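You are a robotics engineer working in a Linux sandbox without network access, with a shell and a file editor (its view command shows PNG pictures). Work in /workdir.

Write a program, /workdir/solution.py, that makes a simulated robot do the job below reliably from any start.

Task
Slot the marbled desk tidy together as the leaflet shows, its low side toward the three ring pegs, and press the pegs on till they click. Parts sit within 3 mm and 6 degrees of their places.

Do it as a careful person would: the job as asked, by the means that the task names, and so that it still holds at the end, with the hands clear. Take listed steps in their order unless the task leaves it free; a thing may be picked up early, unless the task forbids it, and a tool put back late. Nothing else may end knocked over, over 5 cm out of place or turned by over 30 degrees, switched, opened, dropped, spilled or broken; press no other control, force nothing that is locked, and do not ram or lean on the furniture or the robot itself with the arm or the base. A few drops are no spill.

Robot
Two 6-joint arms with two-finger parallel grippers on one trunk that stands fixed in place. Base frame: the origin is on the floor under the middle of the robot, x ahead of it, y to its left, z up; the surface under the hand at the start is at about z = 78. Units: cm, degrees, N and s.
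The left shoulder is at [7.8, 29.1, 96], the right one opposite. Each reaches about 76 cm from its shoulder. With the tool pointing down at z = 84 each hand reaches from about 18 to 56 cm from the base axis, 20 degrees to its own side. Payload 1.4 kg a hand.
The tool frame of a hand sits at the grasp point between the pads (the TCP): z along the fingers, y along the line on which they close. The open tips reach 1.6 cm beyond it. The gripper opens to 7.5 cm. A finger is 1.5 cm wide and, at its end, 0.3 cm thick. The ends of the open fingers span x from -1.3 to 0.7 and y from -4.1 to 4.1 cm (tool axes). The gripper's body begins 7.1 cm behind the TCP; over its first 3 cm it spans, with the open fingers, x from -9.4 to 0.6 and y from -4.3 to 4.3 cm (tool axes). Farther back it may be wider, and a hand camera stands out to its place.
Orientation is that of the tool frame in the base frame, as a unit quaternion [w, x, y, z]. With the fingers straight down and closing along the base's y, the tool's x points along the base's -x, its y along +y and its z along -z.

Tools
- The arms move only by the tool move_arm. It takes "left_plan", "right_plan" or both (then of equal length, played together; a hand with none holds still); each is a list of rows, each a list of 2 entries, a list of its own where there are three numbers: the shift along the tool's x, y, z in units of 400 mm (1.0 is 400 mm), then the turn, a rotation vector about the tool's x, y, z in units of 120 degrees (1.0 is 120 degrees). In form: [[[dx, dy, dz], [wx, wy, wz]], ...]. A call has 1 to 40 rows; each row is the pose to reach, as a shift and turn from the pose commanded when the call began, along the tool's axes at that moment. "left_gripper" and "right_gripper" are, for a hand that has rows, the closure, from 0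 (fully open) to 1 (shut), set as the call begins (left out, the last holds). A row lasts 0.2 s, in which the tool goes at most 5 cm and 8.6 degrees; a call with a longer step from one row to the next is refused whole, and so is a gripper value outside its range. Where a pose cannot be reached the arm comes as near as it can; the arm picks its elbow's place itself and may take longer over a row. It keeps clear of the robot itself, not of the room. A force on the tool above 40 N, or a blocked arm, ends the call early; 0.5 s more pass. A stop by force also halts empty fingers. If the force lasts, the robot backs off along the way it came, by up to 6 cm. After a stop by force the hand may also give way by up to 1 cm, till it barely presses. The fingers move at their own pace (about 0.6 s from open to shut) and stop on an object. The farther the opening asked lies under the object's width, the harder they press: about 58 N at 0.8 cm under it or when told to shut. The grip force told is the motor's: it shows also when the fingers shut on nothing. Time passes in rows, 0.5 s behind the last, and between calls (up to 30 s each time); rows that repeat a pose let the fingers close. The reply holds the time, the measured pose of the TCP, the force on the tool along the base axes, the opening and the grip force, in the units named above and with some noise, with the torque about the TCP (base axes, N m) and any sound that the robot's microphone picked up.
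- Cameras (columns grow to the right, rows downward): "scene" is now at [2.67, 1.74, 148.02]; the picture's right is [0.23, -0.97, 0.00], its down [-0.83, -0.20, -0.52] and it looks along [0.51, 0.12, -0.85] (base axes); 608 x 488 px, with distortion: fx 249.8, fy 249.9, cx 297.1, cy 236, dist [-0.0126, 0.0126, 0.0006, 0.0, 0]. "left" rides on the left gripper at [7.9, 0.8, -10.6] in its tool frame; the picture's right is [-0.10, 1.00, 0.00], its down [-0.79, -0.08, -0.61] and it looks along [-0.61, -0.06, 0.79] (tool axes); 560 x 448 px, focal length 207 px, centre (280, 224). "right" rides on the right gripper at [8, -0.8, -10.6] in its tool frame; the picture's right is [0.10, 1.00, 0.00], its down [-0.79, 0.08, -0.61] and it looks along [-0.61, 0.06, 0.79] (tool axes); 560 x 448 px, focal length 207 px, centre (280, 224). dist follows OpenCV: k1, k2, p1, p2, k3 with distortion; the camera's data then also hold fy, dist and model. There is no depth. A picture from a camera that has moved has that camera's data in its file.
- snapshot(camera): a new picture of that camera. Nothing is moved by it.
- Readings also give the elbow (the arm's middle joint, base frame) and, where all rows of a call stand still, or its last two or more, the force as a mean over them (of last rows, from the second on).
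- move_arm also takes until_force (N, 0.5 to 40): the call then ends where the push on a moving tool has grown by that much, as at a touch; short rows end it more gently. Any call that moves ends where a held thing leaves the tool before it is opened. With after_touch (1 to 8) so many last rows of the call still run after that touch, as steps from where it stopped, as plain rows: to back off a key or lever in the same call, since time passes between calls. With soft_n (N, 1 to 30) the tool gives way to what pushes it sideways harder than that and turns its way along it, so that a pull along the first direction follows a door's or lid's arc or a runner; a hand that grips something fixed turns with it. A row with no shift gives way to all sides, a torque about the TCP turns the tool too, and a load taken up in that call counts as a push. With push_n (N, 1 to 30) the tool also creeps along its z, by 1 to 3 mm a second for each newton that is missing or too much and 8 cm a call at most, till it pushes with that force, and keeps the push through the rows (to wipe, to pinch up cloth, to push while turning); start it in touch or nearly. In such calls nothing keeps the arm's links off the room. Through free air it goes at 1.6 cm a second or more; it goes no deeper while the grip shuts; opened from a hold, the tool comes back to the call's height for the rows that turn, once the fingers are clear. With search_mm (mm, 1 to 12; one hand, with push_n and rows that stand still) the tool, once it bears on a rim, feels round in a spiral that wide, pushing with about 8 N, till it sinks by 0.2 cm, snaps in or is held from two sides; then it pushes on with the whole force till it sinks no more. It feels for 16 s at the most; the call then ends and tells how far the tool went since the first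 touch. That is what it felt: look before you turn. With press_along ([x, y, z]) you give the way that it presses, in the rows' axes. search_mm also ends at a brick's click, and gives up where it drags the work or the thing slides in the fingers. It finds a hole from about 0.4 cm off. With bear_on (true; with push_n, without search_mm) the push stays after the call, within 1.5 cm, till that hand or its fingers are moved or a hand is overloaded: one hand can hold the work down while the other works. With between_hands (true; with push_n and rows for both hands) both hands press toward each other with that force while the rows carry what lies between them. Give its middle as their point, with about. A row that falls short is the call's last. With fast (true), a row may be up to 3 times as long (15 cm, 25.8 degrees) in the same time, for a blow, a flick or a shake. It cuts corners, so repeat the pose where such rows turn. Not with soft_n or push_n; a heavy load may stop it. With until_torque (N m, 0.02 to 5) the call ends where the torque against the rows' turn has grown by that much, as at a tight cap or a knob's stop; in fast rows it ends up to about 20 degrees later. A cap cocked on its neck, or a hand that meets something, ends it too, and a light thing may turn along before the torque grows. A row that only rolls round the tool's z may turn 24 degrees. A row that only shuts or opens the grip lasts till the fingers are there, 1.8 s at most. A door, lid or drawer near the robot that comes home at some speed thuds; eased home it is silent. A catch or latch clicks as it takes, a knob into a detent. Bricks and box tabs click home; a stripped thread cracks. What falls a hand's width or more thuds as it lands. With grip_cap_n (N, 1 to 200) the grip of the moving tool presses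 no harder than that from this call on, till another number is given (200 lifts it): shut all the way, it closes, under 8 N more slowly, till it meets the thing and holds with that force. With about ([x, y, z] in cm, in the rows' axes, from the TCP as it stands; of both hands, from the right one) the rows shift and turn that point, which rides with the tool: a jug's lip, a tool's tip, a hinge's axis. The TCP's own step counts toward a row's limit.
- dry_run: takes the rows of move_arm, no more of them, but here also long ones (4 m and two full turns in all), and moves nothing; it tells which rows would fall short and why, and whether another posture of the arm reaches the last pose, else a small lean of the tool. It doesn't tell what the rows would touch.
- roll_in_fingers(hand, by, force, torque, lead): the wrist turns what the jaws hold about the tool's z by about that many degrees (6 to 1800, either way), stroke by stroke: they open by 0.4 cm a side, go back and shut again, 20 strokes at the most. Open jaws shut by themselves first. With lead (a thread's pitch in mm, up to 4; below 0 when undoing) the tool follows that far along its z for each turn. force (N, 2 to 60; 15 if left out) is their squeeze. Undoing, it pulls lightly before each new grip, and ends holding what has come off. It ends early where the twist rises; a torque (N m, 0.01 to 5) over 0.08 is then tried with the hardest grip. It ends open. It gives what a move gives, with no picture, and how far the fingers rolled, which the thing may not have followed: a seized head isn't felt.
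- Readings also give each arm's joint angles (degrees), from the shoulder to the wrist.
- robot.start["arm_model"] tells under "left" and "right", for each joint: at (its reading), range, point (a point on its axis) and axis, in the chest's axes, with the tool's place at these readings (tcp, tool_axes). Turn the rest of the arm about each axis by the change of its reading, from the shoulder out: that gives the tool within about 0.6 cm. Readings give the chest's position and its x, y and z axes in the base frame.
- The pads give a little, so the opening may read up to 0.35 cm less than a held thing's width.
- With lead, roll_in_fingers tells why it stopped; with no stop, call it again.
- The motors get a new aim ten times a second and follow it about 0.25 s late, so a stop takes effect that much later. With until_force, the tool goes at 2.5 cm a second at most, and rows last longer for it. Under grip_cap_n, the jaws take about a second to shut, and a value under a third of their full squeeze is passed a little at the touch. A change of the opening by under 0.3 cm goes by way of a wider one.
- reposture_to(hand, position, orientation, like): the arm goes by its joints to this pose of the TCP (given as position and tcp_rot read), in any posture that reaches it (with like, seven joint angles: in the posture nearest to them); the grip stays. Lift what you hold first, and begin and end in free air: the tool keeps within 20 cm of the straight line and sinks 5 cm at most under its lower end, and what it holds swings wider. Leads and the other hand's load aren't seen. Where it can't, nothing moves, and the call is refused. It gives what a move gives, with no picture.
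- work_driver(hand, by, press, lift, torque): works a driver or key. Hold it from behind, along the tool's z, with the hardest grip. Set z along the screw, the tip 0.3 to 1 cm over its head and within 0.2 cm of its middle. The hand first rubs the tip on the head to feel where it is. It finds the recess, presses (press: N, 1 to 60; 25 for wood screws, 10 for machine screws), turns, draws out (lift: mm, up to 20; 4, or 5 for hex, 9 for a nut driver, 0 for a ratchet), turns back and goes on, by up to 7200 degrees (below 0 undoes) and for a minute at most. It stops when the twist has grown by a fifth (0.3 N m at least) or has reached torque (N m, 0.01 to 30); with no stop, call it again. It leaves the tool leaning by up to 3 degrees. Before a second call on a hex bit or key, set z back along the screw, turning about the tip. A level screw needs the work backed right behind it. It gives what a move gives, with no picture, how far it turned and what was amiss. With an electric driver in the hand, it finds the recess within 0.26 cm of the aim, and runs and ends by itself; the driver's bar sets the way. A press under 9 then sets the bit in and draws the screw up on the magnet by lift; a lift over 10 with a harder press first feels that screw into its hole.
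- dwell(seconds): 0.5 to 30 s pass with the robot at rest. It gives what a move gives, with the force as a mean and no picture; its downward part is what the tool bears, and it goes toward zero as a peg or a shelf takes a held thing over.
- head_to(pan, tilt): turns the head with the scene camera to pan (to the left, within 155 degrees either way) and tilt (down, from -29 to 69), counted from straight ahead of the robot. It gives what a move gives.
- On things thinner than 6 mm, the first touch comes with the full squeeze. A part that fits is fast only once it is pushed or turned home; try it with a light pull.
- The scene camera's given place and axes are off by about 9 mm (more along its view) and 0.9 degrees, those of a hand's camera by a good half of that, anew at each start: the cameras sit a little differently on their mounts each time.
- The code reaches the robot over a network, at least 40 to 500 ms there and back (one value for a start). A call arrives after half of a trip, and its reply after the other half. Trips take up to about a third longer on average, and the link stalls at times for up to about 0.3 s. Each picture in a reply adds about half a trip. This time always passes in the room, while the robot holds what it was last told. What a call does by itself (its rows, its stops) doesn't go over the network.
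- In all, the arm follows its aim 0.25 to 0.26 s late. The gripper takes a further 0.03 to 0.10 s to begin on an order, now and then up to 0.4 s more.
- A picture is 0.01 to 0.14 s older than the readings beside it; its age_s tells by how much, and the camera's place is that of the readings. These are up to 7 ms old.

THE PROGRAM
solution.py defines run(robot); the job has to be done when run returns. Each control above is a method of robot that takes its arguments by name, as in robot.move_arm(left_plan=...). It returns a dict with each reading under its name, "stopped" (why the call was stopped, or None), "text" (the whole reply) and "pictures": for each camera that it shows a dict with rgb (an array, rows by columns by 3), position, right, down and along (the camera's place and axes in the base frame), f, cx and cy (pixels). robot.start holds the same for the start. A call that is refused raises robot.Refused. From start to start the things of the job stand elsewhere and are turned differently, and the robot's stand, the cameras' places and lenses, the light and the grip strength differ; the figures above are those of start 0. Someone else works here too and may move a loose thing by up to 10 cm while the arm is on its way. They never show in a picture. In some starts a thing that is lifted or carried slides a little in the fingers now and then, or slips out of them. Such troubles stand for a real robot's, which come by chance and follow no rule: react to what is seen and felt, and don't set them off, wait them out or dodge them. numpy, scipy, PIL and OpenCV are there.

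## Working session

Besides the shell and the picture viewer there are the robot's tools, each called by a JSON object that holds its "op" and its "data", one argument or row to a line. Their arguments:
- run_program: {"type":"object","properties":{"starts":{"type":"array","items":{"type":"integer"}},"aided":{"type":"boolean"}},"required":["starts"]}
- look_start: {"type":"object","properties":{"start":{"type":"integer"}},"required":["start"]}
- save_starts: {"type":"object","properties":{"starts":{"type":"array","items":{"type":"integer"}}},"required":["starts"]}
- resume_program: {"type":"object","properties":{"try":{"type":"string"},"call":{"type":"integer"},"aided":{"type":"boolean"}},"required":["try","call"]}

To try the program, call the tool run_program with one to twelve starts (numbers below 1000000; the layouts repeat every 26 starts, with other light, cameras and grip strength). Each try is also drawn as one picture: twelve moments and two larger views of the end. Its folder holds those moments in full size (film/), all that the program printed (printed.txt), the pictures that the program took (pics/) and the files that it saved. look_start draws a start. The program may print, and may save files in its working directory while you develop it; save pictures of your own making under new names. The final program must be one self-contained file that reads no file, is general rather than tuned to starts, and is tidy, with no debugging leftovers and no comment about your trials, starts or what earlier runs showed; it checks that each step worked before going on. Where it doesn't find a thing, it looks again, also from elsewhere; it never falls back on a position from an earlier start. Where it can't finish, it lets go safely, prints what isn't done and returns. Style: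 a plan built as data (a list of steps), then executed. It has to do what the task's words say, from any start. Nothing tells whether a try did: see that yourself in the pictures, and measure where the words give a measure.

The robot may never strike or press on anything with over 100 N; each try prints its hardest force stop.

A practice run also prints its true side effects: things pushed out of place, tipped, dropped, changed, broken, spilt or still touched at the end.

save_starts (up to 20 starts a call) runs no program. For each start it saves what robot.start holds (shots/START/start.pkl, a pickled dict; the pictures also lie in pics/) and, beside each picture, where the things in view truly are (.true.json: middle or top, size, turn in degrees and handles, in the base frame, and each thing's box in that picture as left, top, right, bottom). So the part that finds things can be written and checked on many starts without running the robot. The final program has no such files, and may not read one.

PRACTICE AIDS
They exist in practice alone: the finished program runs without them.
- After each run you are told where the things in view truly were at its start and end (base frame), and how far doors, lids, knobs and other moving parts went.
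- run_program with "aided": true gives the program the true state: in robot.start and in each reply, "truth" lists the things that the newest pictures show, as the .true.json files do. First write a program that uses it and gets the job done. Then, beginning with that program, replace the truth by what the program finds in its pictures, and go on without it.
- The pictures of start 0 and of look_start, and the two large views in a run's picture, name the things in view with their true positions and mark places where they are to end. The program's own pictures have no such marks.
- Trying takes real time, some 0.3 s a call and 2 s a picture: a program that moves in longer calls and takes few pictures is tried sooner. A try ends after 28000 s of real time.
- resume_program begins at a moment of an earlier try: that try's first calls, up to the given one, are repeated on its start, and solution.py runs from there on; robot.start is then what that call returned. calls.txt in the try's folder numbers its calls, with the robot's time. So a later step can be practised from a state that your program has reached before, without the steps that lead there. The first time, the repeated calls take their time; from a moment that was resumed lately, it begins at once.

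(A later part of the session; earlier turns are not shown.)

```bash
cd /workdir; cat dev/p6_*.py dev/p7_*.py
```

```text
# ---------------------------------------------------------------- looking and getting about

TRAVEL = 92.0                                 # an empty hand passes over all panels at this height
WATCH = 101.0                                 # the height of a camera that watches the other hand
ROOM = 6.0                                    # degrees that a planned pose keeps from the joints' limits


def lifted(frame, by):
    return shift(z=by) @ frame


def first(options, trouble):
    """The first of the options; it is a trouble if there is none."""
    for option in options:
        return option
    raise Trouble(trouble)


class Bench:
    """What all steps share: finding things, and moving the hands between them."""

    def __init__(self, robot):
        self.robot, self.world = robot, World(robot)
        self.left, self.right = self.world.arms["left"], self.world.arms["right"]
        self.rack, self.base, self.watcher = self.world.rack, self.world.base, None
        for arm in (self.left, self.right):
            arm.mount = inv(calibrate_mount(Picture(robot.start["pictures"][arm.side]), arm.mount, arm.opening).frame)

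    def home(self):
        """Where the base is worked on: left of the rack, clear of the leaflet."""
        middle = apply(self.rack.frame, (-1, 33.5, 0))
        return np.array([max(middle[0], 41.0), middle[1]])

    def other(self, arm):
        return self.right if arm is self.left else self.left

    def held(self, arm):
        return next(iter(self.world.parts_on(arm)), None)

    def above(self, arm, tool, height=TRAVEL):
        """A pose of that height from which the arm can come straight to the given one, or None."""
        rise = max(0, height - tool[2, 3])
        back, inward = -tool[:3, 2] * (1, 1, 0) / -tool[2, 2], unit((arm.points[0] - tool[:3, 3]) * (1, 1, 0))
        shifts = [back * min(rise, 9)] + [inward * by for by in (0, 4, 8, 12, 16)]
        return next((high for by in shifts if arm.room(high := pose(by + (0, 0, rise)) @ tool) > ROOM), None)

    def rise(self, arm):
        if arm.tool[2, 3] < TRAVEL - 1:
            high = self.above(arm, arm.tool)
            arm.line(arm.tool @ shift(z=-6) if high is None else high)

    def travel(self, arm, target, **options):
        """Takes an empty hand up and over to above the pose."""
        high = self.above(arm, target)
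        if high is None:
            raise Trouble(f"the {arm.side} arm cannot get above its work")
        watcher, self.watcher = self.watcher, None
        if watcher is self.other(arm):
            self.park(watcher)
        self.rise(arm)
        arm.swing(high, **options)

    def park(self, arm, aside=(0, 0)):
        x, y = (29, self.home()[1] - 3) if arm is self.left and self.rack.known else (30, 14 if arm is self.left else -38)
        target = hand((x + aside[0], y + aside[1], 99))
        if np.abs(six_of(inv(arm.tool) @ target)).max() > 4:
            self.travel(arm, target)

    def find_rack(self):
        world = self.world
        for aside in ((0, 0), (-6, 3), (-8, -6)):
            self.park(self.right, aside)
            if aside[0]:
                self.park(self.left, aside)
            picture = world.picture("scene")
            if world.sweep(picture, self.rack, BOARD_HEIGHT, (45, -8), (18, 28), span(20, 4), 0.45):
                return
        raise Trouble("the rack is not to be seen")

    def find_base(self):
        world = self.world
        for aside in (None, (0, 0), (-4, -12), (4, -6)):
            if aside:
                self.park(self.left, aside)
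            picture = world.picture("left")
            world.see(picture, self.rack, 0.45)
            if world.sweep(picture, self.base, BASE_HEIGHT, self.home() + (3, 2), (17, 17), np.arange(0, 360, 5), 0.65):
                return
        raise Trouble("the base is not to be seen")

    def survey(self):
        """Makes sure of where the rack and the base are."""
        for thing, find in ((self.rack, self.find_rack), (self.base, self.find_base)):
            if not thing.known:
                find()

    def look(self, arm, thing):
        """Measures the rack or the base in a new picture."""
        picture = self.world.picture(arm.side)
        if not (self.world.see(picture, thing, 0.45, 25) or self.world.see(picture, thing, 0.5, 25, GUESSED)):
            thing.place = None
            raise Trouble(f"the {thing.name} is not where it was")
        return picture

    def watch(self, arm, frame):
        """Sets an idle hand's camera before the face of a panel that has this pose."""
        aim, views = frame[:3, 3], []
        for aside, distance, tilt in grid(span(45, 15), (29, 33, 38, 44), (45, 35)):
            tool = hand((0, 0, 0), arm.bearing(aim) + aside, tilt)
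            way = unit(tool[:3, 2] * (1, 1, 0))
            eye = np.array([*(aim - distance * way)[:2], WATCH])
            if eye[0] > 17 and np.linalg.norm(eye[:2] - arm.points[0, :2]) > 16:
                views.append((min(abs(way @ frame[:3, 1]), 0.85) / (distance + abs(aside) / 30), pose(eye - tool[:3, :3] @ arm.mount[:3, 3]) @ tool))
        view = first((tool for _, tool in sorted(views, key=lambda view: -view[0]) if arm.room(tool) > ROOM),
                     f"the {arm.side} camera cannot get a view")
        self.watcher = arm
        if np.abs(six_of(inv(arm.tool) @ view)).max() > 5:
            self.rise(arm)
            arm.swing(view, opening=FULL_OPENING)

    def close(self, arm, width, asked=0.0):
        """Closes the fingers, and makes sure that they hold something of that width."""
        arm.grip(asked)
        if not width - 0.35 < arm.opening < width + 0.15:
            arm.grip(asked)
        note("gripped", arm.opening, arm.squeeze, arm.force)
        if not width - 0.35 < arm.opening < width + 0.15:
            raise Trouble(f"the {arm.side} hand closed to {arm.opening} cm, not on what it was meant to hold")

    def withdraw(self, arm):
        """Brings a hand up from wherever it is."""
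        if arm.tool[2, 3] < TRAVEL - 1:
            high = lifted(arm.tool, 3)
            arm.line(high if arm.room(high) > 0 else arm.tool @ shift(z=-3), pace=0.7)
            self.rise(arm)

    def recover(self):
        """Brings the hands up, after a step has gone wrong; a hand keeps its part if it still has it."""
        for arm in (self.left, self.right):
            part = self.held(arm)
            if part:
                arm.grip(0)
                if arm.opening < (0.2 if part in self.world.panels else 1.3):
                    note("LOST", part.name)
                    part.on = part.place = None
            elif arm.squeeze > 5 and arm.opening > 0.2:
                arm.grip(arm.opening + 0.6)
            self.withdraw(arm)


# ---------------------------------------------------------------- the base and the panels

CLEAR = 89.3                                  # a carried panel's lower edge passes over all panels at this height
PANEL_OPENING = 2.2
LAND = 4.2 - SLOT                             # between two grooves
TILTS = (25, 30, 35, 40, 45)
GRASPED = spread(0.15, 0.05, 0.1, 0.4, 0.5, 0.4)
SLID = spread(0.7, 0.01, 0.7, 0.05, 6, 0.05)  # how far a panel may have moved between the pads
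SET_DOWN = spread(0.15, 0.03, 0.2, 4, 1.5, 0.2)


def holds_of(panel, flipped):
    """Ways to hold a panel by its upper edge, the handiest first; flipped, the fingers point to its -x."""
    way, heading = (-1, 180) if flipped else (1, 0)
    if panel.colour == "teal":
        x, depth = (-2.15, 0.2) if flipped else (-2.45, 0.4)
        return [hand((x, 0, HEIGHT["teal"] + x * CROSS_SLOPE - depth), heading, tilt) for tilt in TILTS]
    return [hand((way * x, 0, HEIGHT[panel.colour] - 0.9), heading, tilt) for x in (0.2, -2.0) for tilt in TILTS]


class Panels(Bench):
    def long_panel(self, colour):
        return next(panel for panel in self.world.panels if panel.colour == colour)

    def flipped(self, panel):
        """Whether a panel's +x points toward the robot."""
        return panel.frame[:2, 0] @ (panel.frame[:2, 3] - self.left.points[0, :2]) < 0

    def mark_base(self):
        """Leaves those grooves and studs out of the base's shape that parts cover."""
        taken = [peg.place[0, 3] for peg in self.world.pegs if peg.on is self.base]
        self.base.shape = base_shape([colour for colour in GROOVE_Y if self.long_panel(colour).on is not self.base],
                                     [x for x in STUD_X if all(abs(x - other) > 1 for other in taken)])

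    def sits(self, panel, seat):
        """Whether a panel stands upright and all the way down in that seat on the base."""
        return panel.on is self.base and (np.abs(six_of(inv(seat) @ panel.place)) < (0.3, 0.2, 0.2, 2, 1.3, 1.2)).all()

    def done(self, panel, seat):
        """Whether an earlier attempt has left a panel in its seat."""
        self.survey()
        if panel.on is self.base:
            if self.watcher is not self.right:
                self.travel(self.left, hand((*panel.frame[:2, 3], 98), self.left.bearing(self.home()), 25))
                self.watch(self.right, panel.frame)
            self.inspect(panel)
        return self.sits(panel, seat)

    def base_way(self, turned):
        """The base's poses as it is slid to its working place and turned there by so many degrees."""
        start = self.base.frame
        there = pose((*self.home(), start[2, 3]), start[:3, :3])
        return [start] + [there @ spin(z=part * turned) for part in (0, 0.25, 0.5, 0.75, 1)]

    def turn_base(self, facing):
        """Turns the base till its high side points that many degrees left of the arm's own direction."""
        arm, world, yellow = self.left, self.world, self.long_panel("yellow")
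        if yellow.on is self.base:
            holds = [yellow.place @ hand((0, 0, HEIGHT["yellow"] - depth), heading, tilt) @ shift(x=0.2)
                     for depth, tilt, heading in grid([0.6, 0.1], [10, 20, 30], [0, 180])]
            holds = [hold for hold in holds if world.clearance(self.base.frame @ hold, PANEL_OPENING, yellow) > 0.2]
        else:
            lands = [-0.9] if world.parts_on(self.base) else [-0.9, 3.3]
            holds = [hand((0, y, -0.5), heading, tilt) @ shift(z=-TIP) for tilt, y, heading in grid([0, 15, 30], lands, [0, 180])]
        for _ in range(5):
            due = wrap(arm.bearing(self.home()) + facing - 90 - yaw_of(self.base.frame))
            if abs(due) < 8 and np.linalg.norm(self.base.frame[:2, 3] - self.home()) < 3:
                return
            turned, hold = first(((turned, hold) for turned in (due, due - 360 * np.sign(due), due / 2, 0) for hold in holds
                                  if abs(turned) < 200 and arm.room(lifted(self.base.frame @ hold, 3), *straight(
                                      [frame @ hold for frame in self.base_way(turned)], 8)) > ROOM), "the base is out of reach")
            note("turn", due, turned)
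            self.park(self.right)
            if yellow.on is self.base:
                self.close_on(arm, yellow, inv(yellow.place) @ hold)
            else:
                self.grip_base(hold)
            world.loosen(self.base)
            self.look(arm, self.base)
            held = inv(self.base.frame) @ arm.tool
            try:
                arm.trace([frame @ held for frame in straight(self.base_way(turned), 1.2)])
            finally:
                now = arm.tool @ inv(held)
                world.put(self.base, None, flat(*now[:2, 3], TABLE + BASE_HEIGHT, yaw_of(now)), GUESSED)
            note("turned", arm.opening, arm.squeeze, arm.force)
            arm.grip(PANEL_OPENING if yellow.on is self.base else LAND + 0.3)
            arm.line(lifted(arm.tool, 3))
            self.look(arm, self.base)
        raise Trouble("the base does not follow the hand")

    def grip_base(self, hold):
        """Sets the fingertips into two grooves and closes them on the land between."""
        arm, aim = self.left, 0.0
        over = lambda height: lifted(self.base.frame @ hold @ shift(y=aim), height)
        self.travel(arm, over(3), opening=LAND + 0.3)
        for height in (3, 1.2):
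            self.look(arm, self.base)
            arm.line(over(height))
        self.look(arm, self.base)
        for _ in range(6):
            arm.settle(over(0.75), (0.3, 0.08, 0.2), 2)
            arm.line(over(0), pace=0.2)
            self.touched(arm, self.base)
            self.look(arm, self.base)
            miss = six_of(inv(self.base.frame @ hold) @ arm.tool)
            note("GROOVES", aim, miss, arm.force, arm.opening)
            if miss[2] > -0.25:
                return self.close(arm, LAND, LAND - 0.6)
            aim = np.clip(aim - 0.6 * miss[1], -0.2, 0.2)
            arm.line(over(1.2), pace=0.5)
            self.touched(arm, self.base)
            self.look(arm, self.base)
        raise Trouble("the fingertips do not go into the grooves")

    def close_on(self, arm, panel, hold):
        """Closes the fingers on a standing panel."""
        stand = panel.on
        self.travel(arm, panel.frame @ hold, opening=PANEL_OPENING)
        self.look(arm, stand)
        arm.line(panel.frame @ hold @ shift(z=-3.5))
        self.look(arm, stand)
        arm.line(panel.frame @ hold, pace=1.0)
        self.look(arm, stand)
        arm.settle(panel.frame @ hold, (0.15, 0.06, 0.15))
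        self.close(arm, THICK)

    def way_out(self, arm, frame, hold):
        """The tool's poses from a panel's place to above all panels, or None."""
        tool, rise = frame @ hold, max(CLEAR - frame[2, 3], 0)
        back = -unit(tool[:3, 2] * (1, 1, 0))
        for by in (0, 3, 6, 9, 12):
            way = [tool, lifted(tool, min(rise, 2.8)), pose(back * by + (0, 0, rise)) @ tool]
            if arm.room(*way) > ROOM:
                return way
        return None

    def withdraw(self, arm):
        panel = self.held(arm)
        way = panel in self.world.panels and self.way_out(arm, panel.frame, inv(panel.place))
        if way:
            arm.line(*way[1:], pace=0.7)
        else:
            super().withdraw(arm)

    def hold_for(self, arm, panel, frames):
        """A hold with which the arm reaches a panel at all of these poses and above them, or None."""
        return next((hold for hold in holds_of(panel, self.flipped(panel))
                     if all(self.way_out(arm, frame, hold) for frame in frames)), None)

    def pick(self, arm, panel, hold):
        self.park(self.other(arm))
        self.close_on(arm, panel, hold)
        self.world.loosen(panel.on)
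        self.look(arm, panel.on)
        frame = panel.frame
        held = inv(frame) @ arm.tool
        hold = hand(held[:3, 3] * (1, 0, 1), 180 * self.flipped(panel), np.arcsin(-held[2, 0]) / RAD)
        self.world.put(panel, arm, inv(hold), GRASPED)
        self.mark_base()
        way = self.way_out(arm, frame, hold)
        if not way:
            raise Trouble(f"the {panel.name} cannot be lifted clear")
        arm.line(way[1], pace=1.0)
        arm.line(way[2])

    def gauge(self, arm, panel, stand):
        """Measures a held panel against the rack or the base: face on from the other hand, edge on from its own.

        Tells whether its face was seen.
        """
        world = self.world
        near, side = self.look(arm, stand), self.look(self.other(arm), stand)
        if arm.opening < 0.2:
            raise Trouble(f"the {panel.name} has slipped out")
        about = adjoint(shift(*inv(panel.place)[:3, 3]))
        seen = world.see(side, panel, 0.55, 30, about @ SLID @ about.T)
        world.see(near, panel, 0.3, 20)
        return seen

    def touched(self, arm, stand):
        """Allows for what a touch may have done."""
        self.world.loosen(stand)
        self.world.bend(arm)

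    def let_go(self, arm, panel, stand, place):
        """Opens the hand on a panel that has been put in its place, and looks how it stands there."""
        self.world.put(panel, stand, place, SLOTTED)
        self.mark_base()
        self.touched(arm, stand)
        arm.grip(PANEL_OPENING)
        arm.line(lifted(arm.tool, 2.5), pace=1.0)
        self.rise(arm)
        self.inspect(panel)
        note("INSPECT", panel.name, six_of(inv(place) @ panel.place))

    def inspect(self, panel):
        """Measures how a panel stands, from both hands."""
        pictures = [self.look(arm, panel.on) for arm in (self.left, self.right)]
        self.world.loosen(panel, SET_DOWN)
        if not any([self.world.see(picture, panel, 0.55, 20) for picture in pictures]):
            panel.on = panel.place = None
            self.mark_base()
            raise Trouble(f"the {panel.name} does not stand where it was put")

    def free_slots(self, panel):
        taken = [part.place[1, 3] for part in self.world.parts_on(self.rack)]
        return [flat(0, y, 0, 180 * self.flipped(panel)) for y in RACK_Y if all(abs(y - other) > 2 for other in taken)]

    def fetch(self, panel, seat, facing):
        """Gets a panel into the left hand and above its seat, with the right hand's camera watching."""
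        arm = self.left
        for part in self.world.parts_on(self.right) + self.world.parts_on(arm):
            if part is not panel or part.on is not arm or not self.way_out(arm, self.base.frame @ seat, inv(part.place)):
                self.shelve(part.on, part)
        if not panel.known:
            raise Trouble(f"the {panel.name} is lost")
        if panel.on is self.rack:
            self.turn_base(facing)
            if self.hold_for(arm, panel, [panel.frame, self.base.frame @ seat]) is None:
                self.ferry(panel)
        if panel.on is not arm:
            hold = self.hold_for(arm, panel, [panel.frame, self.base.frame @ seat])
            if hold is None:
                raise Trouble(f"the {panel.name} is out of reach")
            self.pick(arm, panel, hold)
        self.carry(arm, panel, self.base, seat)

    def carry(self, arm, panel, stand, place):
        way = self.way_out(arm, stand.frame @ place, inv(panel.place))
        if not way:
            raise Trouble(f"the {panel.name} cannot be brought to its place")
        arm.line(way[2])
        self.watch(self.other(arm), stand.frame @ place)
        if not self.gauge(arm, panel, stand):
            raise Trouble(f"the {panel.name} is not seen between the fingers")

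    def ferry(self, panel):
        """The right hand moves a panel to a slot of the rack that is nearer to the left one."""
        holds = (self.hold_for(self.right, panel, [panel.frame, self.rack.frame @ place]) for place in self.free_slots(panel)
                 if self.hold_for(self.left, panel, [self.rack.frame @ place]) is not None)
        hold = first((hold for hold in holds if hold is not None), f"the {panel.name} is out of reach")
        self.pick(self.right, panel, hold)
        self.shelve(self.right, panel)

    def shelve(self, arm, panel):
        """Stands the panel that a hand holds in the leftmost free slot of the rack that it reaches."""
        place = first((place for place in self.free_slots(panel) if self.way_out(arm, self.rack.frame @ place, inv(panel.place))),
                      "no slot is within reach")
        tool = lambda z, pitch=0: self.rack.frame @ place @ shift(z=z) @ spin(y=pitch) @ inv(panel.place)
        miss = lambda: six_of(inv(self.rack.frame @ place) @ panel.frame)
        pitch = -4 if self.flipped(panel) else 4
        self.park(self.other(arm))
        self.carry(arm, panel, self.rack, place)
        for _ in range(4):
            arm.line(tool(2.9, pitch))
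            self.look(arm, self.rack)
            arm.settle(tool(2.55, pitch), (0.3, 0.04, 0.2))
            note("HOVER", miss())
            arm.line(tool(1.8, pitch), tool(1.3), pace=0.2)
            self.touched(arm, self.rack)
            self.look(arm, self.rack)
            note("RAILS", miss(), arm.force)
            if miss()[2] < 1.6:
                arm.line(tool(-0.1), pace=0.4)
                note("down", miss(), arm.force)
                return self.let_go(arm, panel, self.rack, place)
        raise Trouble(f"the {panel.name} does not go between the rails")

    def fit_long(self, colour, facing):
        """Sets a long panel's far corner into its groove, slides it to the groove's end and lowers the rest."""
        arm, panel, seat = self.left, self.long_panel(colour), flat(0, GROOVE_Y[colour], -GROOVE_DEPTH, 180)
        miss = lambda: six_of(shift(-LONG_HALF) @ inv(self.base.frame @ seat) @ panel.frame @ shift(LONG_HALF))
        corner = lambda x, z, pitch: (self.base.frame @ seat @ shift(LONG_HALF + x, 0, z) @ spin(y=pitch)
                                      @ shift(-LONG_HALF) @ inv(panel.place))
        if self.done(panel, seat):
            return
        self.fetch(panel, seat, facing)
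        for _ in range(5):
            arm.line(corner(-0.5, 1.3, 4))
            self.gauge(arm, panel, self.base)
            for _ in range(4):
                arm.line(corner(-0.5, 0.8, 4))
                if abs(miss()[1]) < 0.04 or arm.force[2] > 12:
                    break
            note("HOVER", miss())
            arm.line(corner(-0.5, 0, 4), pace=0.2)
            self.touched(arm, self.base)
            self.look(arm, self.base)
            note("CORNER", miss(), arm.force)
            if miss()[2] < 0.3:
                arm.line(corner(0.2, 0, 4), corner(0.3, -0.05, 2), corner(0.35, -0.2, 0), pace=0.15)
                self.touched(arm, self.base)
                self.look(arm, self.base)
                note("DOWN", miss(), arm.force)
                if (np.abs(miss()) < (0.5, 0.2, 0.4, 2, 2, 0.8)).all():
                    self.let_go(arm, panel, self.base, seat)
                    break
            arm.line(lifted(arm.tool, 1.5), pace=0.5)
            self.touched(arm, self.base)
        if not self.sits(panel, seat):
            raise Trouble(f"the {panel.name} does not sit in its groove")

    def fit_cross(self, slot, x, facing):
        """Slides the cross panel from that slot of the rack down the three long ones."""
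        arm, panel = self.left, self.world.panels[slot]
        seat = flat(x, GROOVE_Y["yellow"], LONG_SLOT_FLOOR - CROSS_SLOT_DEPTH - GROOVE_DEPTH, 90)
        tool = lambda z: self.base.frame @ seat @ shift(z=z) @ inv(panel.place)
        miss = lambda: six_of(inv(self.base.frame @ seat) @ panel.frame)
        if self.done(panel, seat):
            return
        if all(part.colour != "teal" for part in self.world.parts_on(self.base)):
            for colour in GROOVE_Y:
                self.fit_long(colour, facing)
        self.fetch(panel, seat, facing)
        arm.settle(tool(8.7), tries=2)
        self.gauge(arm, panel, self.base)
        arm.settle(tool(8.4), (0.15, 0.06, 0.15))
        for height in (7.2, 5.7, 4.2, 2.8, 1.6, -0.15):
            arm.line(tool(height), pace=0.4)
            self.touched(arm, self.base)
            self.look(arm, self.base)
            note("down", height, miss(), arm.force)
            if miss()[2] > max(height, 0) + 0.35 or abs(miss()[4]) > 3:
                raise Trouble(f"the {panel.name} sticks on its way down")
        self.let_go(arm, panel, self.base, seat)
        if not self.sits(panel, seat):
            raise Trouble(f"the {panel.name} does not sit in its slots")
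```

```bash
cd /workdir; cat dev/p8_*.py dev/p9_*.py dev/hooks.py dev/load.py dev/ed.py dev/ov.py
```

```text
# ---------------------------------------------------------------- the pegs

PEG_OPENING = 3.0
LYING = shift(-PEG_HEIGHT / 2, 0, PEG_RADIUS) @ spin(y=90)
PEG_POSES = [np.eye(4)] + [spin(z=yaw) @ LYING for yaw in range(0, 360, 30)]
PATCH = spread(0.3, 0.3, 0.05, 0.3, 0.3, 10)
HEADINGS = (0, -25, 25, -50, 50, -75, 75, -100, 100)      # from the arm's own direction
STUD_TILTS = (30, 25, 35, 20, 40)
LOW_TILTS = (-33, 43)                         # beyond these, the gripper or its camera meets the table


def peg_hold(tilt):
    """The tool in a peg's frame, with the middle of the fingertips on the peg."""
    return hand((0, 0, 1.2), 0, tilt) @ shift(z=-0.95)


def standing(frame):
    return frame[2, 2] > 0.7


class Job(Panels):
    def level_at(self, point):
        on_board = (np.abs(apply(inv(self.rack.frame), (*point[:2], TABLE))[:2]) < BOARD_HALF).all()
        return TABLE + BOARD_HEIGHT * on_board

    def patches(self, picture, colour):
        """Places where the picture shows a patch of that colour and of a peg's size, the likeliest first."""
        like = picture.likeness(colour) * picture.free
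        _, labels, stats, pixels = cv2.connectedComponentsWithStats((like > 0.5).astype(np.uint8))
        found = []
        for label in np.flatnonzero(stats[:, cv2.CC_STAT_AREA] > 3)[1:]:
            point = picture.on_level(pixels[label], TABLE + 1.5)[0]
            point = picture.on_level(pixels[label], self.level_at(point) + PEG_HEIGHT / 2)[0]
            area = stats[label, cv2.CC_STAT_AREA] * (apply(inv(picture.camera), point)[2] / picture.f[0]) ** 2
            x, y, _ = apply(inv(self.rack.frame), point)
            fitted = any(np.linalg.norm(apply(inv(peg.frame), point)[:2]) < 2 for peg in self.world.parts_on(self.base)
                         if peg in self.world.pegs)
            if 0.4 < area < 9 and -25 < x < 26 and -35 < y < 48 and not fitted:
                strange = abs(np.log(area / 3.5)) + max(0, abs(x) - 15.5) / 2 + max(0, abs(y) - 21) / 10
                found.append((strange - like[labels == label].mean(), point))
        note("patches", colour, [(round(s, 2), p[:2]) for s, p in sorted(found, key=lambda f: f[0])])
        return [point for _, point in sorted(found, key=lambda f: f[0])]

    def view_of(self, arm, point, aside):
        """A pose from which a hand's camera sees that point from close by and from that side, or None."""
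        views = (hand(point, arm.bearing(point) + aside, tilt) @ shift(z=-8) for tilt in (15, 25, 35, 45))
        return next((view for view in views if arm.room(view) > ROOM and self.above(arm, view) is not None), None)

    def examine(self, arm, peg, point):
        """Tells whether the patch near that point is the peg. It takes two views to tell how a peg rests."""
        world, shares = self.world, np.zeros(len(PEG_POSES))
        for aside in (-30, 30):
            view = self.view_of(arm, point, aside)
            if view is not None:
                self.travel(self.use(arm), view, opening=PEG_OPENING + 1)
                if world.clearance(view, PEG_OPENING + 1) > 1.5:
                    arm.line(view)
            picture = world.picture(arm.side)
            world.see(picture, self.rack)
            near = [other for other in self.patches(picture, peg.colour) if np.linalg.norm(other - point) < 12]
            if not near:
                return False
            point = min(near, key=lambda other: np.linalg.norm(other - point))
            places = [flat(*point[:2], self.level_at(point), 0) @ way for way in PEG_POSES]
            shares += [found.share for found in world.trials(picture, peg, places, PATCH)]
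            note("examine", shares)
        shares[0] += 0.05
        return world.choose(picture, peg, [places[shares.argmax()]], PATCH, 0.7, 12)

    def use(self, arm):
        self.park(self.other(arm))
        return arm

    def gauge_peg(self, arm, peg, stand):
        """Measures the rack or the base, and how the peg sits in the fingers."""
        picture = self.look(arm, stand)
        if arm.opening < 1.3:
            raise Trouble(f"the {peg.name} has slipped out")
        if not self.world.see(picture, peg, 0.6, 6, spread(0.03, 0.01, 0.03, 0.1, 0.5, 0)):
            self.world.see(picture, peg, 0.6, 6, spread(0.3, 0.01, 0.3, 0.1, 6, 0))

    def find_peg(self, peg):
        """Looks for patches of its colour from above, and then at each of them from close by."""
        for camera, aside in (("scene", (0, 0)), ("right", (0, 18)), ("left", (0, -18)), ("left", (0, 0)), ("scene", (-7, 0))):
            for arm in (self.left, self.right):
                self.park(arm, aside if camera in ("scene", arm.side) else (0, 0))
            picture = self.world.picture(camera)
            if not self.world.see(picture, self.rack) and camera == "scene":
                self.find_rack()
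            for point in self.patches(picture, peg.colour)[:4]:
                arms = [arm for arm in (self.left, self.right) if self.view_of(arm, point, 0) is not None]
                if arms and self.examine(min(arms, key=lambda arm: np.linalg.norm(point - arm.points[0]) - 8 * (arm is self.left)), peg, point):
                    return
        raise Trouble(f"the {peg.name} is not to be seen")

    def free(self, arm, tool, peg):
        """Whether the open hand can come down to that pose and go up again."""
        return (all(self.world.clearance(lifted(tool, by), PEG_OPENING, peg) > 0.2 for by in (0, 1, 2.5))
                and arm.room(tool, lifted(tool, 3)) > ROOM and self.above(arm, tool) is not None)

    def grasps(self, arm, peg, frame, tilts):
        """Ways to take a peg that has this pose: its frame turned about its axis, the tilt of the hold, and the tool."""
        if standing(frame):
            bearing = arm.bearing(frame[:3, 3])
            ways = [(flat(*frame[:3, 3], bearing + heading), tilt, 0) for heading in HEADINGS for tilt in tilts]
        else:
            level = flat(*frame[:3, 3], np.arctan2(frame[1, 2], frame[0, 2]) / RAD) @ spin(y=90)
            ways = [(level @ spin(z=180 * (tilt < 0)), tilt, 0.15) for tilt in tilts]
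        for turned, tilt, higher in ways:
            tool = lifted(turned @ peg_hold(tilt), higher)
            if self.free(arm, tool, peg):
                yield turned, tilt, tool

    def spots(self, peg):
        """Free places on the near side of the rack's board."""
        others = [other.frame[:3, 3] for other in self.world.pegs if other.known and other is not peg]
        points = [apply(self.rack.frame, (-7.2, y, 0)) for y in (12, 6, 0, -6)]
        return [point for point in points if all(np.linalg.norm(point - other) > 5 for other in others)]

    def stands(self, arm, peg, tilt):
        """Poses, upright or leaning a little, in which that hold can set a peg down for the left hand."""
        lean = tilt - np.clip(tilt, *LOW_TILTS)
        for point in self.spots(peg):
            if abs(lean) < 22 and any(self.grasps(self.left, peg, pose(point), STUD_TILTS[:1])):
                for heading in HEADINGS:
                    frame = lifted(flat(*point, arm.bearing(point) + heading), abs(lean) * RAD * PEG_RADIUS) @ spin(y=lean)
                    if self.free(arm, frame @ peg_hold(tilt), peg):
                        yield frame

    def lays(self, arm, peg, tilt):
        """Poses in which that hold can lay a peg down, so that a hand can then stand it up."""
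        for point in self.spots(peg):
            for yaw in range(0, 360, 30):
                frame = flat(*point, yaw) @ LYING @ spin(z=180 * (tilt < 0))
                if self.free(arm, lifted(frame @ peg_hold(tilt), 0.15), peg) and any(self.ways_to_stand(peg, frame)):
                    yield frame

    def ways_to_stand(self, peg, frame):
        for arm in (self.left, self.right):
            for turned, tilt, tool in self.grasps(arm, peg, frame, (20, 35, 5) if standing(frame) else (-47, 57, -54, 63)):
                for target in self.stands(arm, peg, tilt):
                    yield arm, turned, tool, target

    def ways_to_lay(self, peg, frame):
        for arm in (self.right, self.left):
            for turned, tilt, tool in self.grasps(arm, peg, frame, (90, -90, -70, 110, -55, 125)):
                for target in self.lays(arm, peg, tilt):
                    yield arm, turned, tool, target

    def take_peg(self, arm, peg, turned, tool):
        world = self.world
        origin = peg.frame[:3, 3]
        follow = lambda frame: pose(peg.frame[:3, 3] - origin) @ frame
        self.travel(self.use(arm), tool, opening=PEG_OPENING)
        for height in (5, 2.5, 0, None):
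            picture = world.picture(arm.side)
            world.see(picture, self.rack)
            if not world.see(picture, peg, 0.55, 8):
                peg.place = None
                raise Trouble(f"the {peg.name} is not where it was")
            if height is not None:
                arm.line(lifted(follow(tool), height), pace=1.0 + height / 4)
        arm.settle(follow(tool), tries=3)
        self.close(arm, 2 * PEG_RADIUS)
        held = inv(arm.tool) @ follow(turned)
        held[1, 3] = 0
        world.put(peg, arm, held, spread(0.05, 0.03, 0.05, 0.3, 0.5, 0.01))
        arm.line(lifted(arm.tool, 3), pace=1.0)

    def set_peg(self, arm, peg, target):
        """Sets the held peg down on the rack's board."""
        world = self.world
        place = inv(self.rack.frame) @ target
        tool = lambda height: lifted(self.rack.frame @ place, height) @ inv(peg.place)
        self.travel(arm, tool(0))
        for height in (2.5, 0):
            self.gauge_peg(arm, peg, self.rack)
            arm.line(tool(height), pace=0.3 + height / 2)
        arm.grip(PEG_OPENING)
        near, peg.on, peg.place = peg.frame[:3, 3], None, None
        arm.line(lifted(arm.tool, 3), pace=1.0)
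        self.examine(arm, peg, near)

    def fetch_peg(self, peg, seat):
        """Gets a peg upright into the left hand, by way of the rack's board if it lies or is too far off."""
        for _ in range(5):
            if isinstance(peg.on, Arm):
                arm, tilt = peg.on, np.arctan2(peg.place[2, 0], -peg.place[2, 2]) / RAD
                if arm is self.left and 15 < tilt < 45 and arm.room(self.base.frame @ seat @ inv(peg.place)) > ROOM:
                    return
                self.set_peg(arm, peg, first(chain(self.stands(arm, peg, tilt), self.lays(arm, peg, tilt)), "there is no room for a peg"))
            if not peg.known:
                self.find_peg(peg)
            tilts = [tilt for tilt in STUD_TILTS if self.left.room(self.base.frame @ seat @ peg_hold(tilt)) > ROOM]
            for turned, _, tool in self.grasps(self.left, peg, peg.frame, tilts if standing(peg.frame) else ()):
                return self.take_peg(self.left, peg, turned, tool)
            ways = chain(self.ways_to_stand(peg, peg.frame), () if standing(peg.frame) else self.ways_to_lay(peg, peg.frame))
            arm, turned, tool, target = first(ways, f"the {peg.name} is out of reach")
            note("relay", arm.side, standing(peg.frame), six_of(tool), six_of(target))
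            self.take_peg(arm, peg, turned, tool)
            self.set_peg(arm, peg, target)
        raise Trouble(f"the {peg.name} does not stay standing")

    def fit_peg(self, number, facing):
        """Sets a peg on its stud and presses it till it clicks."""
        arm, world, peg = self.left, self.world, self.world.pegs[number]
        if peg.on is self.base:
            return
        seat = flat(STUD_X[number], STUD_Y, 0.1, 90)
        self.survey()
        if not self.held(arm):
            self.turn_base(facing)
        self.fetch_peg(peg, seat)
        tool = lambda x, z: self.base.frame @ seat @ shift(x, 0, z) @ inv(peg.place)
        miss = lambda: six_of(inv(self.base.frame @ seat) @ peg.frame)
        self.rise(arm)
        arm.swing(tool(-3, 10))
        for x, z in ((-1.5, 4), (0, 1.2)):
            self.gauge_peg(arm, peg, self.base)
            arm.line(tool(x, z))
        self.gauge_peg(arm, peg, self.base)
        arm.heard = ""
        for x in (0.1, -0.05, 0.25, 0.1):
            arm.settle(tool(x, 0.9), (0.06, 0.05, 0.06), 4)
            note("hover", miss())
            arm.line(tool(x, -0.15), pace=0.15)
            world.loosen(self.base)
            self.gauge_peg(arm, peg, self.base)
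            note("touch", miss(), arm.force)
            if miss()[2] < 0.33:
                for push in (10, 18, 26):
                    if not arm.heard:
                        arm.send([arm.joints] * 8, push_n=push, press_along=(-arm.tool[2, :3]).tolist())
                        note("pressed", push, miss(), arm.force)
            if arm.heard:
                world.put(peg, self.base, seat, SLOTTED)
                self.mark_base()
                world.loosen(self.base)
                arm.grip(PEG_OPENING)
                arm.line(arm.tool @ shift(z=-4), pace=1.0)
                picture = self.look(arm, self.base)
                world.see(picture, peg, 0.6, 8)
                return
            arm.line(tool(x, 1.2), pace=0.5)
            world.loosen(self.base)
            self.gauge_peg(arm, peg, self.base)
        raise Trouble(f"the {peg.name} does not click")

    def finish(self):
        for arm in (self.left, self.right):
            self.park(arm)


# ---------------------------------------------------------------- the plan

# Which way the base's high side points, from the left arm's own direction: at first so that the hand
# holds the long panels and the reversed cross panel comfortably, then with the studs toward the robot.
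SIDEWAYS, STUDS_NEAR = -135, -25

PLAN = [
    ("find the rack and the base", Job.survey),
    ("stand the blue panel in the back groove", Job.fit_long, "blue", SIDEWAYS),
    ("stand the yellow panel in the middle groove", Job.fit_long, "yellow", SIDEWAYS),
    ("stand the pink panel in the front groove", Job.fit_long, "pink", SIDEWAYS),
    ("slot in the first inner cross panel", Job.fit_cross, 4, 2.2, SIDEWAYS),
    ("slot in the second inner cross panel", Job.fit_cross, 0, -2.2, STUDS_NEAR),
    ("slot in the first outer cross panel", Job.fit_cross, 2, 6.6, STUDS_NEAR),
    ("slot in the second outer cross panel", Job.fit_cross, 6, -6.6, STUDS_NEAR),
    ("press on the first orange peg", Job.fit_peg, 0, STUDS_NEAR),
    ("press on the purple peg", Job.fit_peg, 1, STUDS_NEAR),
    ("press on the second orange peg", Job.fit_peg, 2, STUDS_NEAR),
    ("take the hands away", Job.finish),
]
TRIES = 4


def attempt(job, action, *details):
    """Tells whether the action went through."""
    try:
        action(job, *details)
        return True
    except (Trouble, job.robot.Refused) as trouble:
        print(f"  {trouble}")
        note("TROUBLE", trouble)
        return False


def carry_out(job, action, *details):
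    for _ in range(TRIES):
        if attempt(job, action, *details):
            return True
        attempt(job, Job.recover) or attempt(job, Job.recover)
    return False


def run(robot):
    job = Job(robot)
    for number, (name, action, *details) in enumerate(PLAN):
        if not carry_out(job, action, *details):
            print("Not done: " + "; ".join(step[0] for step in PLAN[number:-1]))
            return
    print("The desk tidy is built.")


# ---- development hooks
import pickle, time, os
np.set_printoptions(precision=2, suppress=True, linewidth=200)
DBG = {"n": 0, "calls": 0, "t0": time.time(), "log": open("log.txt", "w"), "clock": 0}
def note(*a):
    print("%3d %4.0f" % (DBG["calls"], DBG["clock"]), *a, file=DBG["log"], flush=True)
def overlay(picture, found, tag):
    if not hasattr(picture, "im"):
        picture.im = cv2.resize(np.clip(picture.rgb, 0, 255).astype(np.uint8), None, fx=2, fy=2, interpolation=cv2.INTER_CUBIC)
        picture.n = DBG["calls"]
    px = picture.project(apply(found.frame, found.outline.points))
    for p, h in zip(px, found.hits):
        cv2.circle(picture.im, tuple(np.rint(((p + .5) * 2 - .5) * 16).astype(int)), 14, (0, 255, 0) if h else (255, 0, 0), -1, cv2.LINE_AA, 4)
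    cv2.imwrite("ov%03d.jpg" % picture.n, picture.im[:, :, ::-1], [1, 88])
class Counted:
    def __init__(s, robot): s.r = robot; s.start = robot.start; s.Refused = robot.Refused
    def __getattr__(s, name):
        def call(**k):
            reply = getattr(s.r, name)(**k); DBG["calls"] += 1; DBG["clock"] = reply.get("clock", DBG["clock"]); DBG["last"] = reply
            if name != "snapshot":
                known = ("clock", "stops so far", "left_", "right_", "left joints", "right joints", "chest", "head pan")
                extra = [l[:300] for l in reply["text"].split("\n") if not l.startswith(known)]
                if extra or reply["stopped"]: note("   REPLY", reply["stopped"], extra)
            elif DBG.get("job"):
                b = io.BytesIO(); _P(b).dump((DBG["job"], k["camera"], reply["pictures"][k["camera"]]))
                open("snap%03d.pkz" % DBG["calls"], "wb").write(zlib.compress(b.getvalue(), 1))
            return reply
        return call
import base64, io, traceback, zlib
class _P(pickle.Pickler):
    def persistent_id(s, o):
        if isinstance(o, Counted): return "robot"
        if isinstance(o, type) and o.__name__ in globals() and globals()[o.__name__] is o and o.__name__ in ("Job", "World", "Arm", "Thing", "Shape"): return o.__name__
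class _U(pickle.Unpickler):
    def persistent_load(s, n): return DBG["robot"] if n == "robot" else globals()[n]
RESUME, UPTO = None, 99
def run(robot):
    DBG["robot"] = robot = Counted(robot)
    try:
        first = 0
        if RESUME:
            first, DBG["calls"], job = _U(io.BytesIO(base64.b64decode(RESUME))).load()
            n = len(ERROR_SIZES); job.left.errors, job.right.errors = job.world.errors[:n], job.world.errors[n:2 * n]
        else:
            job = Job(robot)
        DBG["job"] = job
        if not hasattr(job, "watcher"): job.watcher = job.right
        for i, (name, action, *details) in list(enumerate(PLAN))[first:UPTO]:
            with open("state%02d_%d.pkl" % (i, DBG["calls"]), "wb") as f: _P(f).dump((i, DBG["calls"], job))
            note("=====", i, action.__name__, details)
            if not carry_out(job, action, *details):
                print("NOT DONE", name); note("NOT DONE")
                DBG["robot"].snapshot(camera="scene"); return
        print("done", DBG["calls"])
        with open("state%02d_%d.pkl" % (i + 1, DBG["calls"]), "wb") as f: _P(f).dump((i + 1, DBG["calls"], job))
    except Exception:
        note(traceback.format_exc()); print(traceback.format_exc()[-600:])
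    finally:
        note("real time", time.time() - DBG["t0"], "cpu", time.process_time())
import glob, json, pickle, zlib, io, time, sys
for f in sorted(glob.glob('dev/p[1-9]_*.py'))+['dev/dbg.py']: exec(compile(open(f).read(),f,'exec'))
np.set_printoptions(precision=2, suppress=True, linewidth=200)
def note(*a): print('   ',*a)
class Fake:
    class Refused(Exception): pass
    def __init__(s,st): s.start=st
def truth(s):
    th={}
    for c in ['scene','left','right']:
        for t in json.load(open(f'shots/{s}/pics/000_{c}.true.json'))['things']: th[(t['name'],tuple(t['centre']))]=t
    return list(th.values())
OV=[]
def overlay(picture, found, tag=''):
    if not hasattr(picture, "im"):
        picture.im = cv2.resize(np.clip(picture.rgb, 0, 255).astype(np.uint8), None, fx=2, fy=2, interpolation=cv2.INTER_CUBIC)
    px = picture.project(apply(found.frame, found.outline.points))
    for p, h in zip(px, found.hits):
        cv2.circle(picture.im, tuple(np.rint(((p + .5) * 2 - .5) * 16).astype(int)), 14, (0, 255, 0) if h else (255, 0, 0), -1, cv2.LINE_AA, 4)
class _U(pickle.Unpickler):
    def persistent_load(s, n): return Fake(None) if n == "robot" else globals()[n]
def fix(job):
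    n = len(ERROR_SIZES); job.left.errors, job.right.errors = job.world.errors[:n], job.world.errors[n:2 * n]
    return job
def snap(run, n):
    job,cam,data=_U(io.BytesIO(zlib.decompress(open(glob.glob(f'runs/{run}*/snap{n:03d}.pkz')[0],'rb').read()))).load()
    fix(job); return job, job.world.picture(cam,data)
def save(pics,crop=None,cols=2,scale=1):
    from PIL import Image
    ims=[Image.fromarray(getattr(p,'im',None) if hasattr(p,'im') else cv2.resize(np.clip(p.rgb,0,255).astype(np.uint8),None,fx=2,fy=2)) for p in pics]
    if crop: ims=[i.crop(crop) for i in ims]
    ims=[i.resize((int(i.width*scale),int(i.height*scale))) for i in ims]
    w=max(i.width for i in ims);h=max(i.height for i in ims)
    M=Image.new('RGB',(w*min(cols,len(ims)),h*((len(ims)+cols-1)//cols)))
    for k,i in enumerate(ims): M.paste(i,((k%cols)*w,(k//cols)*h))
    M.save('pics/a.png')
def sub(f, a, b, n=1):
    import glob; f=glob.glob(f'/workdir/dev/{f}_*.py')[0]
    s=open(f).read(); assert s.count(a)>=1, (f,a); s=s.replace(a,b) if n==0 else s.replace(a,b,n); open(f,'w').write(s)
def cut(f, start, end, new=''):
    import glob; f=glob.glob(f'/workdir/dev/{f}_*.py')[0]
    s=open(f).read(); i=s.index(start); j=s.index(end,i) if end else len(s); open(f,'w').write(s[:i]+new+s[j:])
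import sys; sys.path.insert(0,'dev')
from mont import mont
import glob
run=glob.glob('runs/'+sys.argv[1]+'*')[0]
kw=eval('dict('+(sys.argv[3] if len(sys.argv)>3 else '')+')')
mont([f'{run}/ov{int(n):03d}.jpg' for n in sys.argv[2].split(',')],'pics/a.png',**kw)
```

```bash
cd /workdir; cat dev/t14.py; cat dev/t19.py; ls runs/023*/ | head -60 | tr '\n' ' '; grep -v "see " runs/023*/log.txt | cut -c1-220 | tail -50
```

```text
exec(open('dev/load.py').read())
def note(*a): pass
for s in map(int,sys.argv[1:]) if len(sys.argv)>1 else range(26):
    job=Job(Fake(pickle.load(open(f'shots/{s}/start.pkl','rb')))); w=job.world; T=truth(s)
    r=[t for t in T if t['name']=='panel board'][0]
    w.put(w.rack,None,flat(*r['centre'][:2],78.9,r['yaw']+90),GUESSED)
    w.put(w.base,None,flat(*job.home(),79.5,job.left.bearing(job.home())+STUDS_NEAR-90),GUESSED)
    for c in GROOVE_Y: job.seated(job.long_panel(c),flat(0,GROOVE_Y[c],-.6,180))
    for k,x in zip((0,2,4,6),LONG_SLOTS): job.seated(w.panels[k],flat(x,1.2,0.05,90))
    seat=flat(0,STUD_Y,.1,90); peg=w.pegs[0]; out=[]; t0=time.time()
    tilts=[tilt for tilt in STUD_TILTS if all(job.left.room(w.base.frame@flat(x,STUD_Y,.1,90)@peg_hold(tilt))>ROOM for x in STUD_X)]
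    for t in [t for t in T if t['name']=='ring peg']:
        c=t['centre']; fr=flat(*c[:2],job.level_at(c),0)
        g=next(job.grasps(job.left,peg,fr,tilts),None)
        if g: out.append('L%d/%d'%(g[1],wrap(yaw_of(g[0])-job.left.bearing(c))))
        else:
            g=next(job.ways_to_stand(peg,fr),None); out.append(g[0].side if g else 'NONE')
        o=''
        for yaw in range(0,360,45):
            f=fr@spin(z=yaw)@LYING
            g=next(job.ways_to_stand(peg,f),None)
            if g: o+=g[0].side[0].upper()
            else:
                g=next(job.ways_to_lay(peg,f),None); o+=g[0].side[0] if g else '-'
        out.append(o)
    print(s,tilts,['%.2f'%w.clearance(w.base.frame@seat@peg_hold(t),3.0) for t in tilts],out,'%.0fs'%(time.time()-t0),flush=True)
exec(open('dev/load.py').read())
def note(*a): pass
from PIL import Image
ims=[]
for n in (417,421,443,447):
    job,pic=snap('023_start14',n); w=job.world; w.see(pic,job.rack); del pic.im
    peg=w.pegs[1]; pt=job.patches(pic,'purple')[0]
    places=[flat(*pt[:2],job.level_at(pt),0)@x for x in PEG_POSES]
    f=w.trials(pic,peg,places,PATCH); c=pic.project(apply(inv(pic.camera),pt)).astype(int)
    for k in (None,1,7):
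        im=cv2.resize(np.clip(pic.rgb,0,255).astype(np.uint8)[c[1]-28:c[1]+28,c[0]-28:c[0]+28],None,fx=6,fy=6,interpolation=cv2.INTER_CUBIC)
        if k:
            px=pic.project(apply(f[k].frame,f[k].outline.points))-(c-28)
            for p,h in zip(px,f[k].hits): cv2.circle(im,tuple(np.rint((p+.5)*6).astype(int)),2,(0,255,0) if h else (255,0,0),-1)
        ims.append(im)
    print(n,pt,apply(inv(job.rack.frame),pt),np.linalg.norm(pic.camera[:3,3]-pt))
show(ims,cols=6)
calls.txt film film.png log.txt ov360.jpg ov363.jpg ov367.jpg ov371.jpg ov373.jpg ov375.jpg ov377.jpg ov384.jpg ov386.jpg ov388.jpg ov393.jpg ov395.jpg ov401.jpg ov403.jpg ov407.jpg ov411.jpg ov414.jpg ov417.jpg ov421.jpg ov425.jpg ov429.jpg ov433.jpg ov437.jpg ov440.jpg ov443.jpg ov447.jpg ov452.jpg ov455.jpg ov457.jpg ov459.jpg ov462.jpg ov466.jpg ov470.jpg ov474.jpg ov478.jpg ov482.jpg ov486.jpg ov490.jpg ov494.jpg ov498.jpg ov501.jpg ov505.jpg ov509.jpg ov513.jpg ov517.jpg ov521.jpg ov524.jpg ov527.jpg ov531.jpg ov536.jpg ov539.jpg ov541.jpg ov543.jpg ov546.jpg ov550.jpg ov554.jpg 615 1030 choose left purple peg [('0.67', 10)] [69.55 34.38 78.9 ] 119.99999999999999
617 1037 patches purple []
619 1039 patches purple [(np.float64(-0.92), array([ 56.42, -13.  ]))]
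622 1046 patches purple [(np.float64(-0.98), array([ 56.46, -13.18]))]
622 1046 examine [0.75 1.   0.59 0.44 0.38 0.44 0.69 0.92 0.71 0.42 0.38 0.35 0.88]
626 1053 patches purple [(np.float64(-0.93), array([ 56.5 , -13.19])), (np.float64(4.51), array([ 68.88, -18.25]))]
626 1053 examine [1.15 1.57 1.01 0.85 0.7  0.72 1.15 1.51 1.24 0.73 0.71 0.72 1.38]
626 1053 choose right purple peg [('0.57', 12)] [ 55.4  -13.19  78.9 ] 0.0
630 1061 patches purple [(np.float64(-0.32), array([ 56.55, -13.01])), (np.float64(4.75), array([ 69.25, -17.82]))]
634 1070 patches purple [(np.float64(-0.96), array([ 56.46, -13.17]))]
634 1070 examine [0.64 0.96 0.65 0.32 0.42 0.44 0.69 0.8  0.59 0.29 0.38 0.33 0.58]
638 1077 patches purple [(np.float64(-0.92), array([ 56.47, -13.19])), (np.float64(4.49), array([ 68.84, -18.27]))]
638 1077 examine [1.11 1.63 1.21 0.67 0.77 0.68 1.11 1.37 1.2  0.59 0.71 0.79 1.01]
638 1077 choose right purple peg [('0.67', 14)] [ 55.37 -13.19  78.9 ] 0.0
642 1086 patches purple [(np.float64(4.73), array([ 68.68, -17.93]))]
642 1086 examine [0.17 0.16 0.12 0.16 0.12 0.14 0.16 0.2  0.15 0.16 0.15 0.16 0.16]
646 1093 patches purple [(np.float64(-0.8), array([ 56.57, -13.45])), (np.float64(4.72), array([ 68.77, -18.66]))]
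646 1093 examine [0.45 0.25 0.36 0.32 0.33 0.39 0.32 0.33 0.41 0.36 0.28 0.28 0.2 ]
646 1093 choose right purple peg [('0.28', 7)] [ 68.77 -18.66  78.  ] 0.0
646 1093 TROUBLE the purple peg is not to be seen
650 1102 patches purple [(np.float64(-0.33), array([ 56.54, -13.16])), (np.float64(4.73), array([ 69.23, -17.81])), (np.float64(5.29), array([ 69.88, -27.88]))]
653 1108 patches purple [(np.float64(-0.97), array([ 56.47, -13.16]))]
653 1108 examine [0.69 0.96 0.65 0.33 0.38 0.44 0.74 0.96 0.71 0.33 0.42 0.35 0.84]
657 1116 patches purple [(np.float64(-0.94), array([ 56.46, -13.18])), (np.float64(4.5), array([ 68.87, -18.23]))]
657 1116 examine [1.03 1.52 1.26 0.76 0.73 0.68 1.16 1.49 1.28 0.75 0.82 0.72 1.23]
657 1116 choose right purple peg [('0.56', 10)] [ 55.36 -13.18  78.9 ] 0.0
661 1124 patches purple [(np.float64(4.73), array([ 68.72, -17.97]))]
661 1124 examine [0.17 0.16 0.19 0.12 0.08 0.14 0.19 0.16 0.16 0.16 0.12 0.15 0.16]
665 1132 patches purple [(np.float64(-0.78), array([ 56.57, -13.44])), (np.float64(4.67), array([ 68.79, -18.68]))]
665 1132 examine [0.47 0.28 0.43 0.28 0.25 0.35 0.23 0.32 0.42 0.39 0.24 0.28 0.28]
665 1132 choose right purple peg [('0.31', 8)] [ 68.79 -18.68  78.  ] 0.0
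669 1141 patches purple [(np.float64(4.43), array([ 68.71, -18.42])), (np.float64(6.31), array([ 71.4 , -14.19]))]
669 1141 examine [0.14 0.11 0.06 0.15 0.14 0.14 0.12 0.11 0.14 0.12 0.11 0.14 0.12]
673 1149 patches purple [(np.float64(-0.77), array([ 56.57, -13.45])), (np.float64(4.68), array([ 68.75, -18.66]))]
673 1149 examine [0.44 0.27 0.22 0.35 0.27 0.31 0.24 0.25 0.41 0.29 0.21 0.22 0.2 ]
673 1149 choose right purple peg [('0.30', 7)] [ 68.75 -18.66  78.  ] 0.0
676 1156 patches purple [(np.float64(-0.46), array([ 56.43, -13.14])), (np.float64(5.99), array([68.39, 35.67]))]
679 1161 patches purple [(np.float64(-0.97), array([ 56.46, -13.17])), (np.float64(4.9), array([ 68.67, -17.91]))]
679 1161 examine [0.88 0.85 0.68 0.4  0.38 0.42 0.81 0.77 0.57 0.38 0.38 0.36 0.88]
683 1168 patches purple [(np.float64(-0.95), array([ 56.48, -13.19])), (np.float64(4.47), array([ 68.87, -18.25]))]
683 1168 examine [1.21 1.51 1.08 0.84 0.7  0.88 1.35 1.34 1.14 0.77 0.67 0.82 1.38]
683 1168 choose right purple peg [('0.67', 14)] [ 55.38 -13.19  78.9 ] 0.0
688 1182 patches purple [(np.float64(6.63), array([68.98, 35.26]))]
688 1182 examine [0.52 0.57 0.5  0.5  0.46 0.62 0.7  0.53 0.52 0.55 0.57 0.55 0.57]
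691 1188 patches purple [(np.float64(6.76), array([68.97, 35.34]))]
691 1188 examine [1.05 1.17 0.9  1.04 1.06 1.29 1.23 1.01 1.06 1.28 1.37 1.35 1.13]
691 1188 choose left purple peg [('0.80', 12)] [68.97 36.44 78.9 ] -90.00000000000001
691 1188 TROUBLE the purple peg is out of reach
691 1188 NOT DONE
692 1188 real time 897.9791402816772 cpu 78.181456932
```

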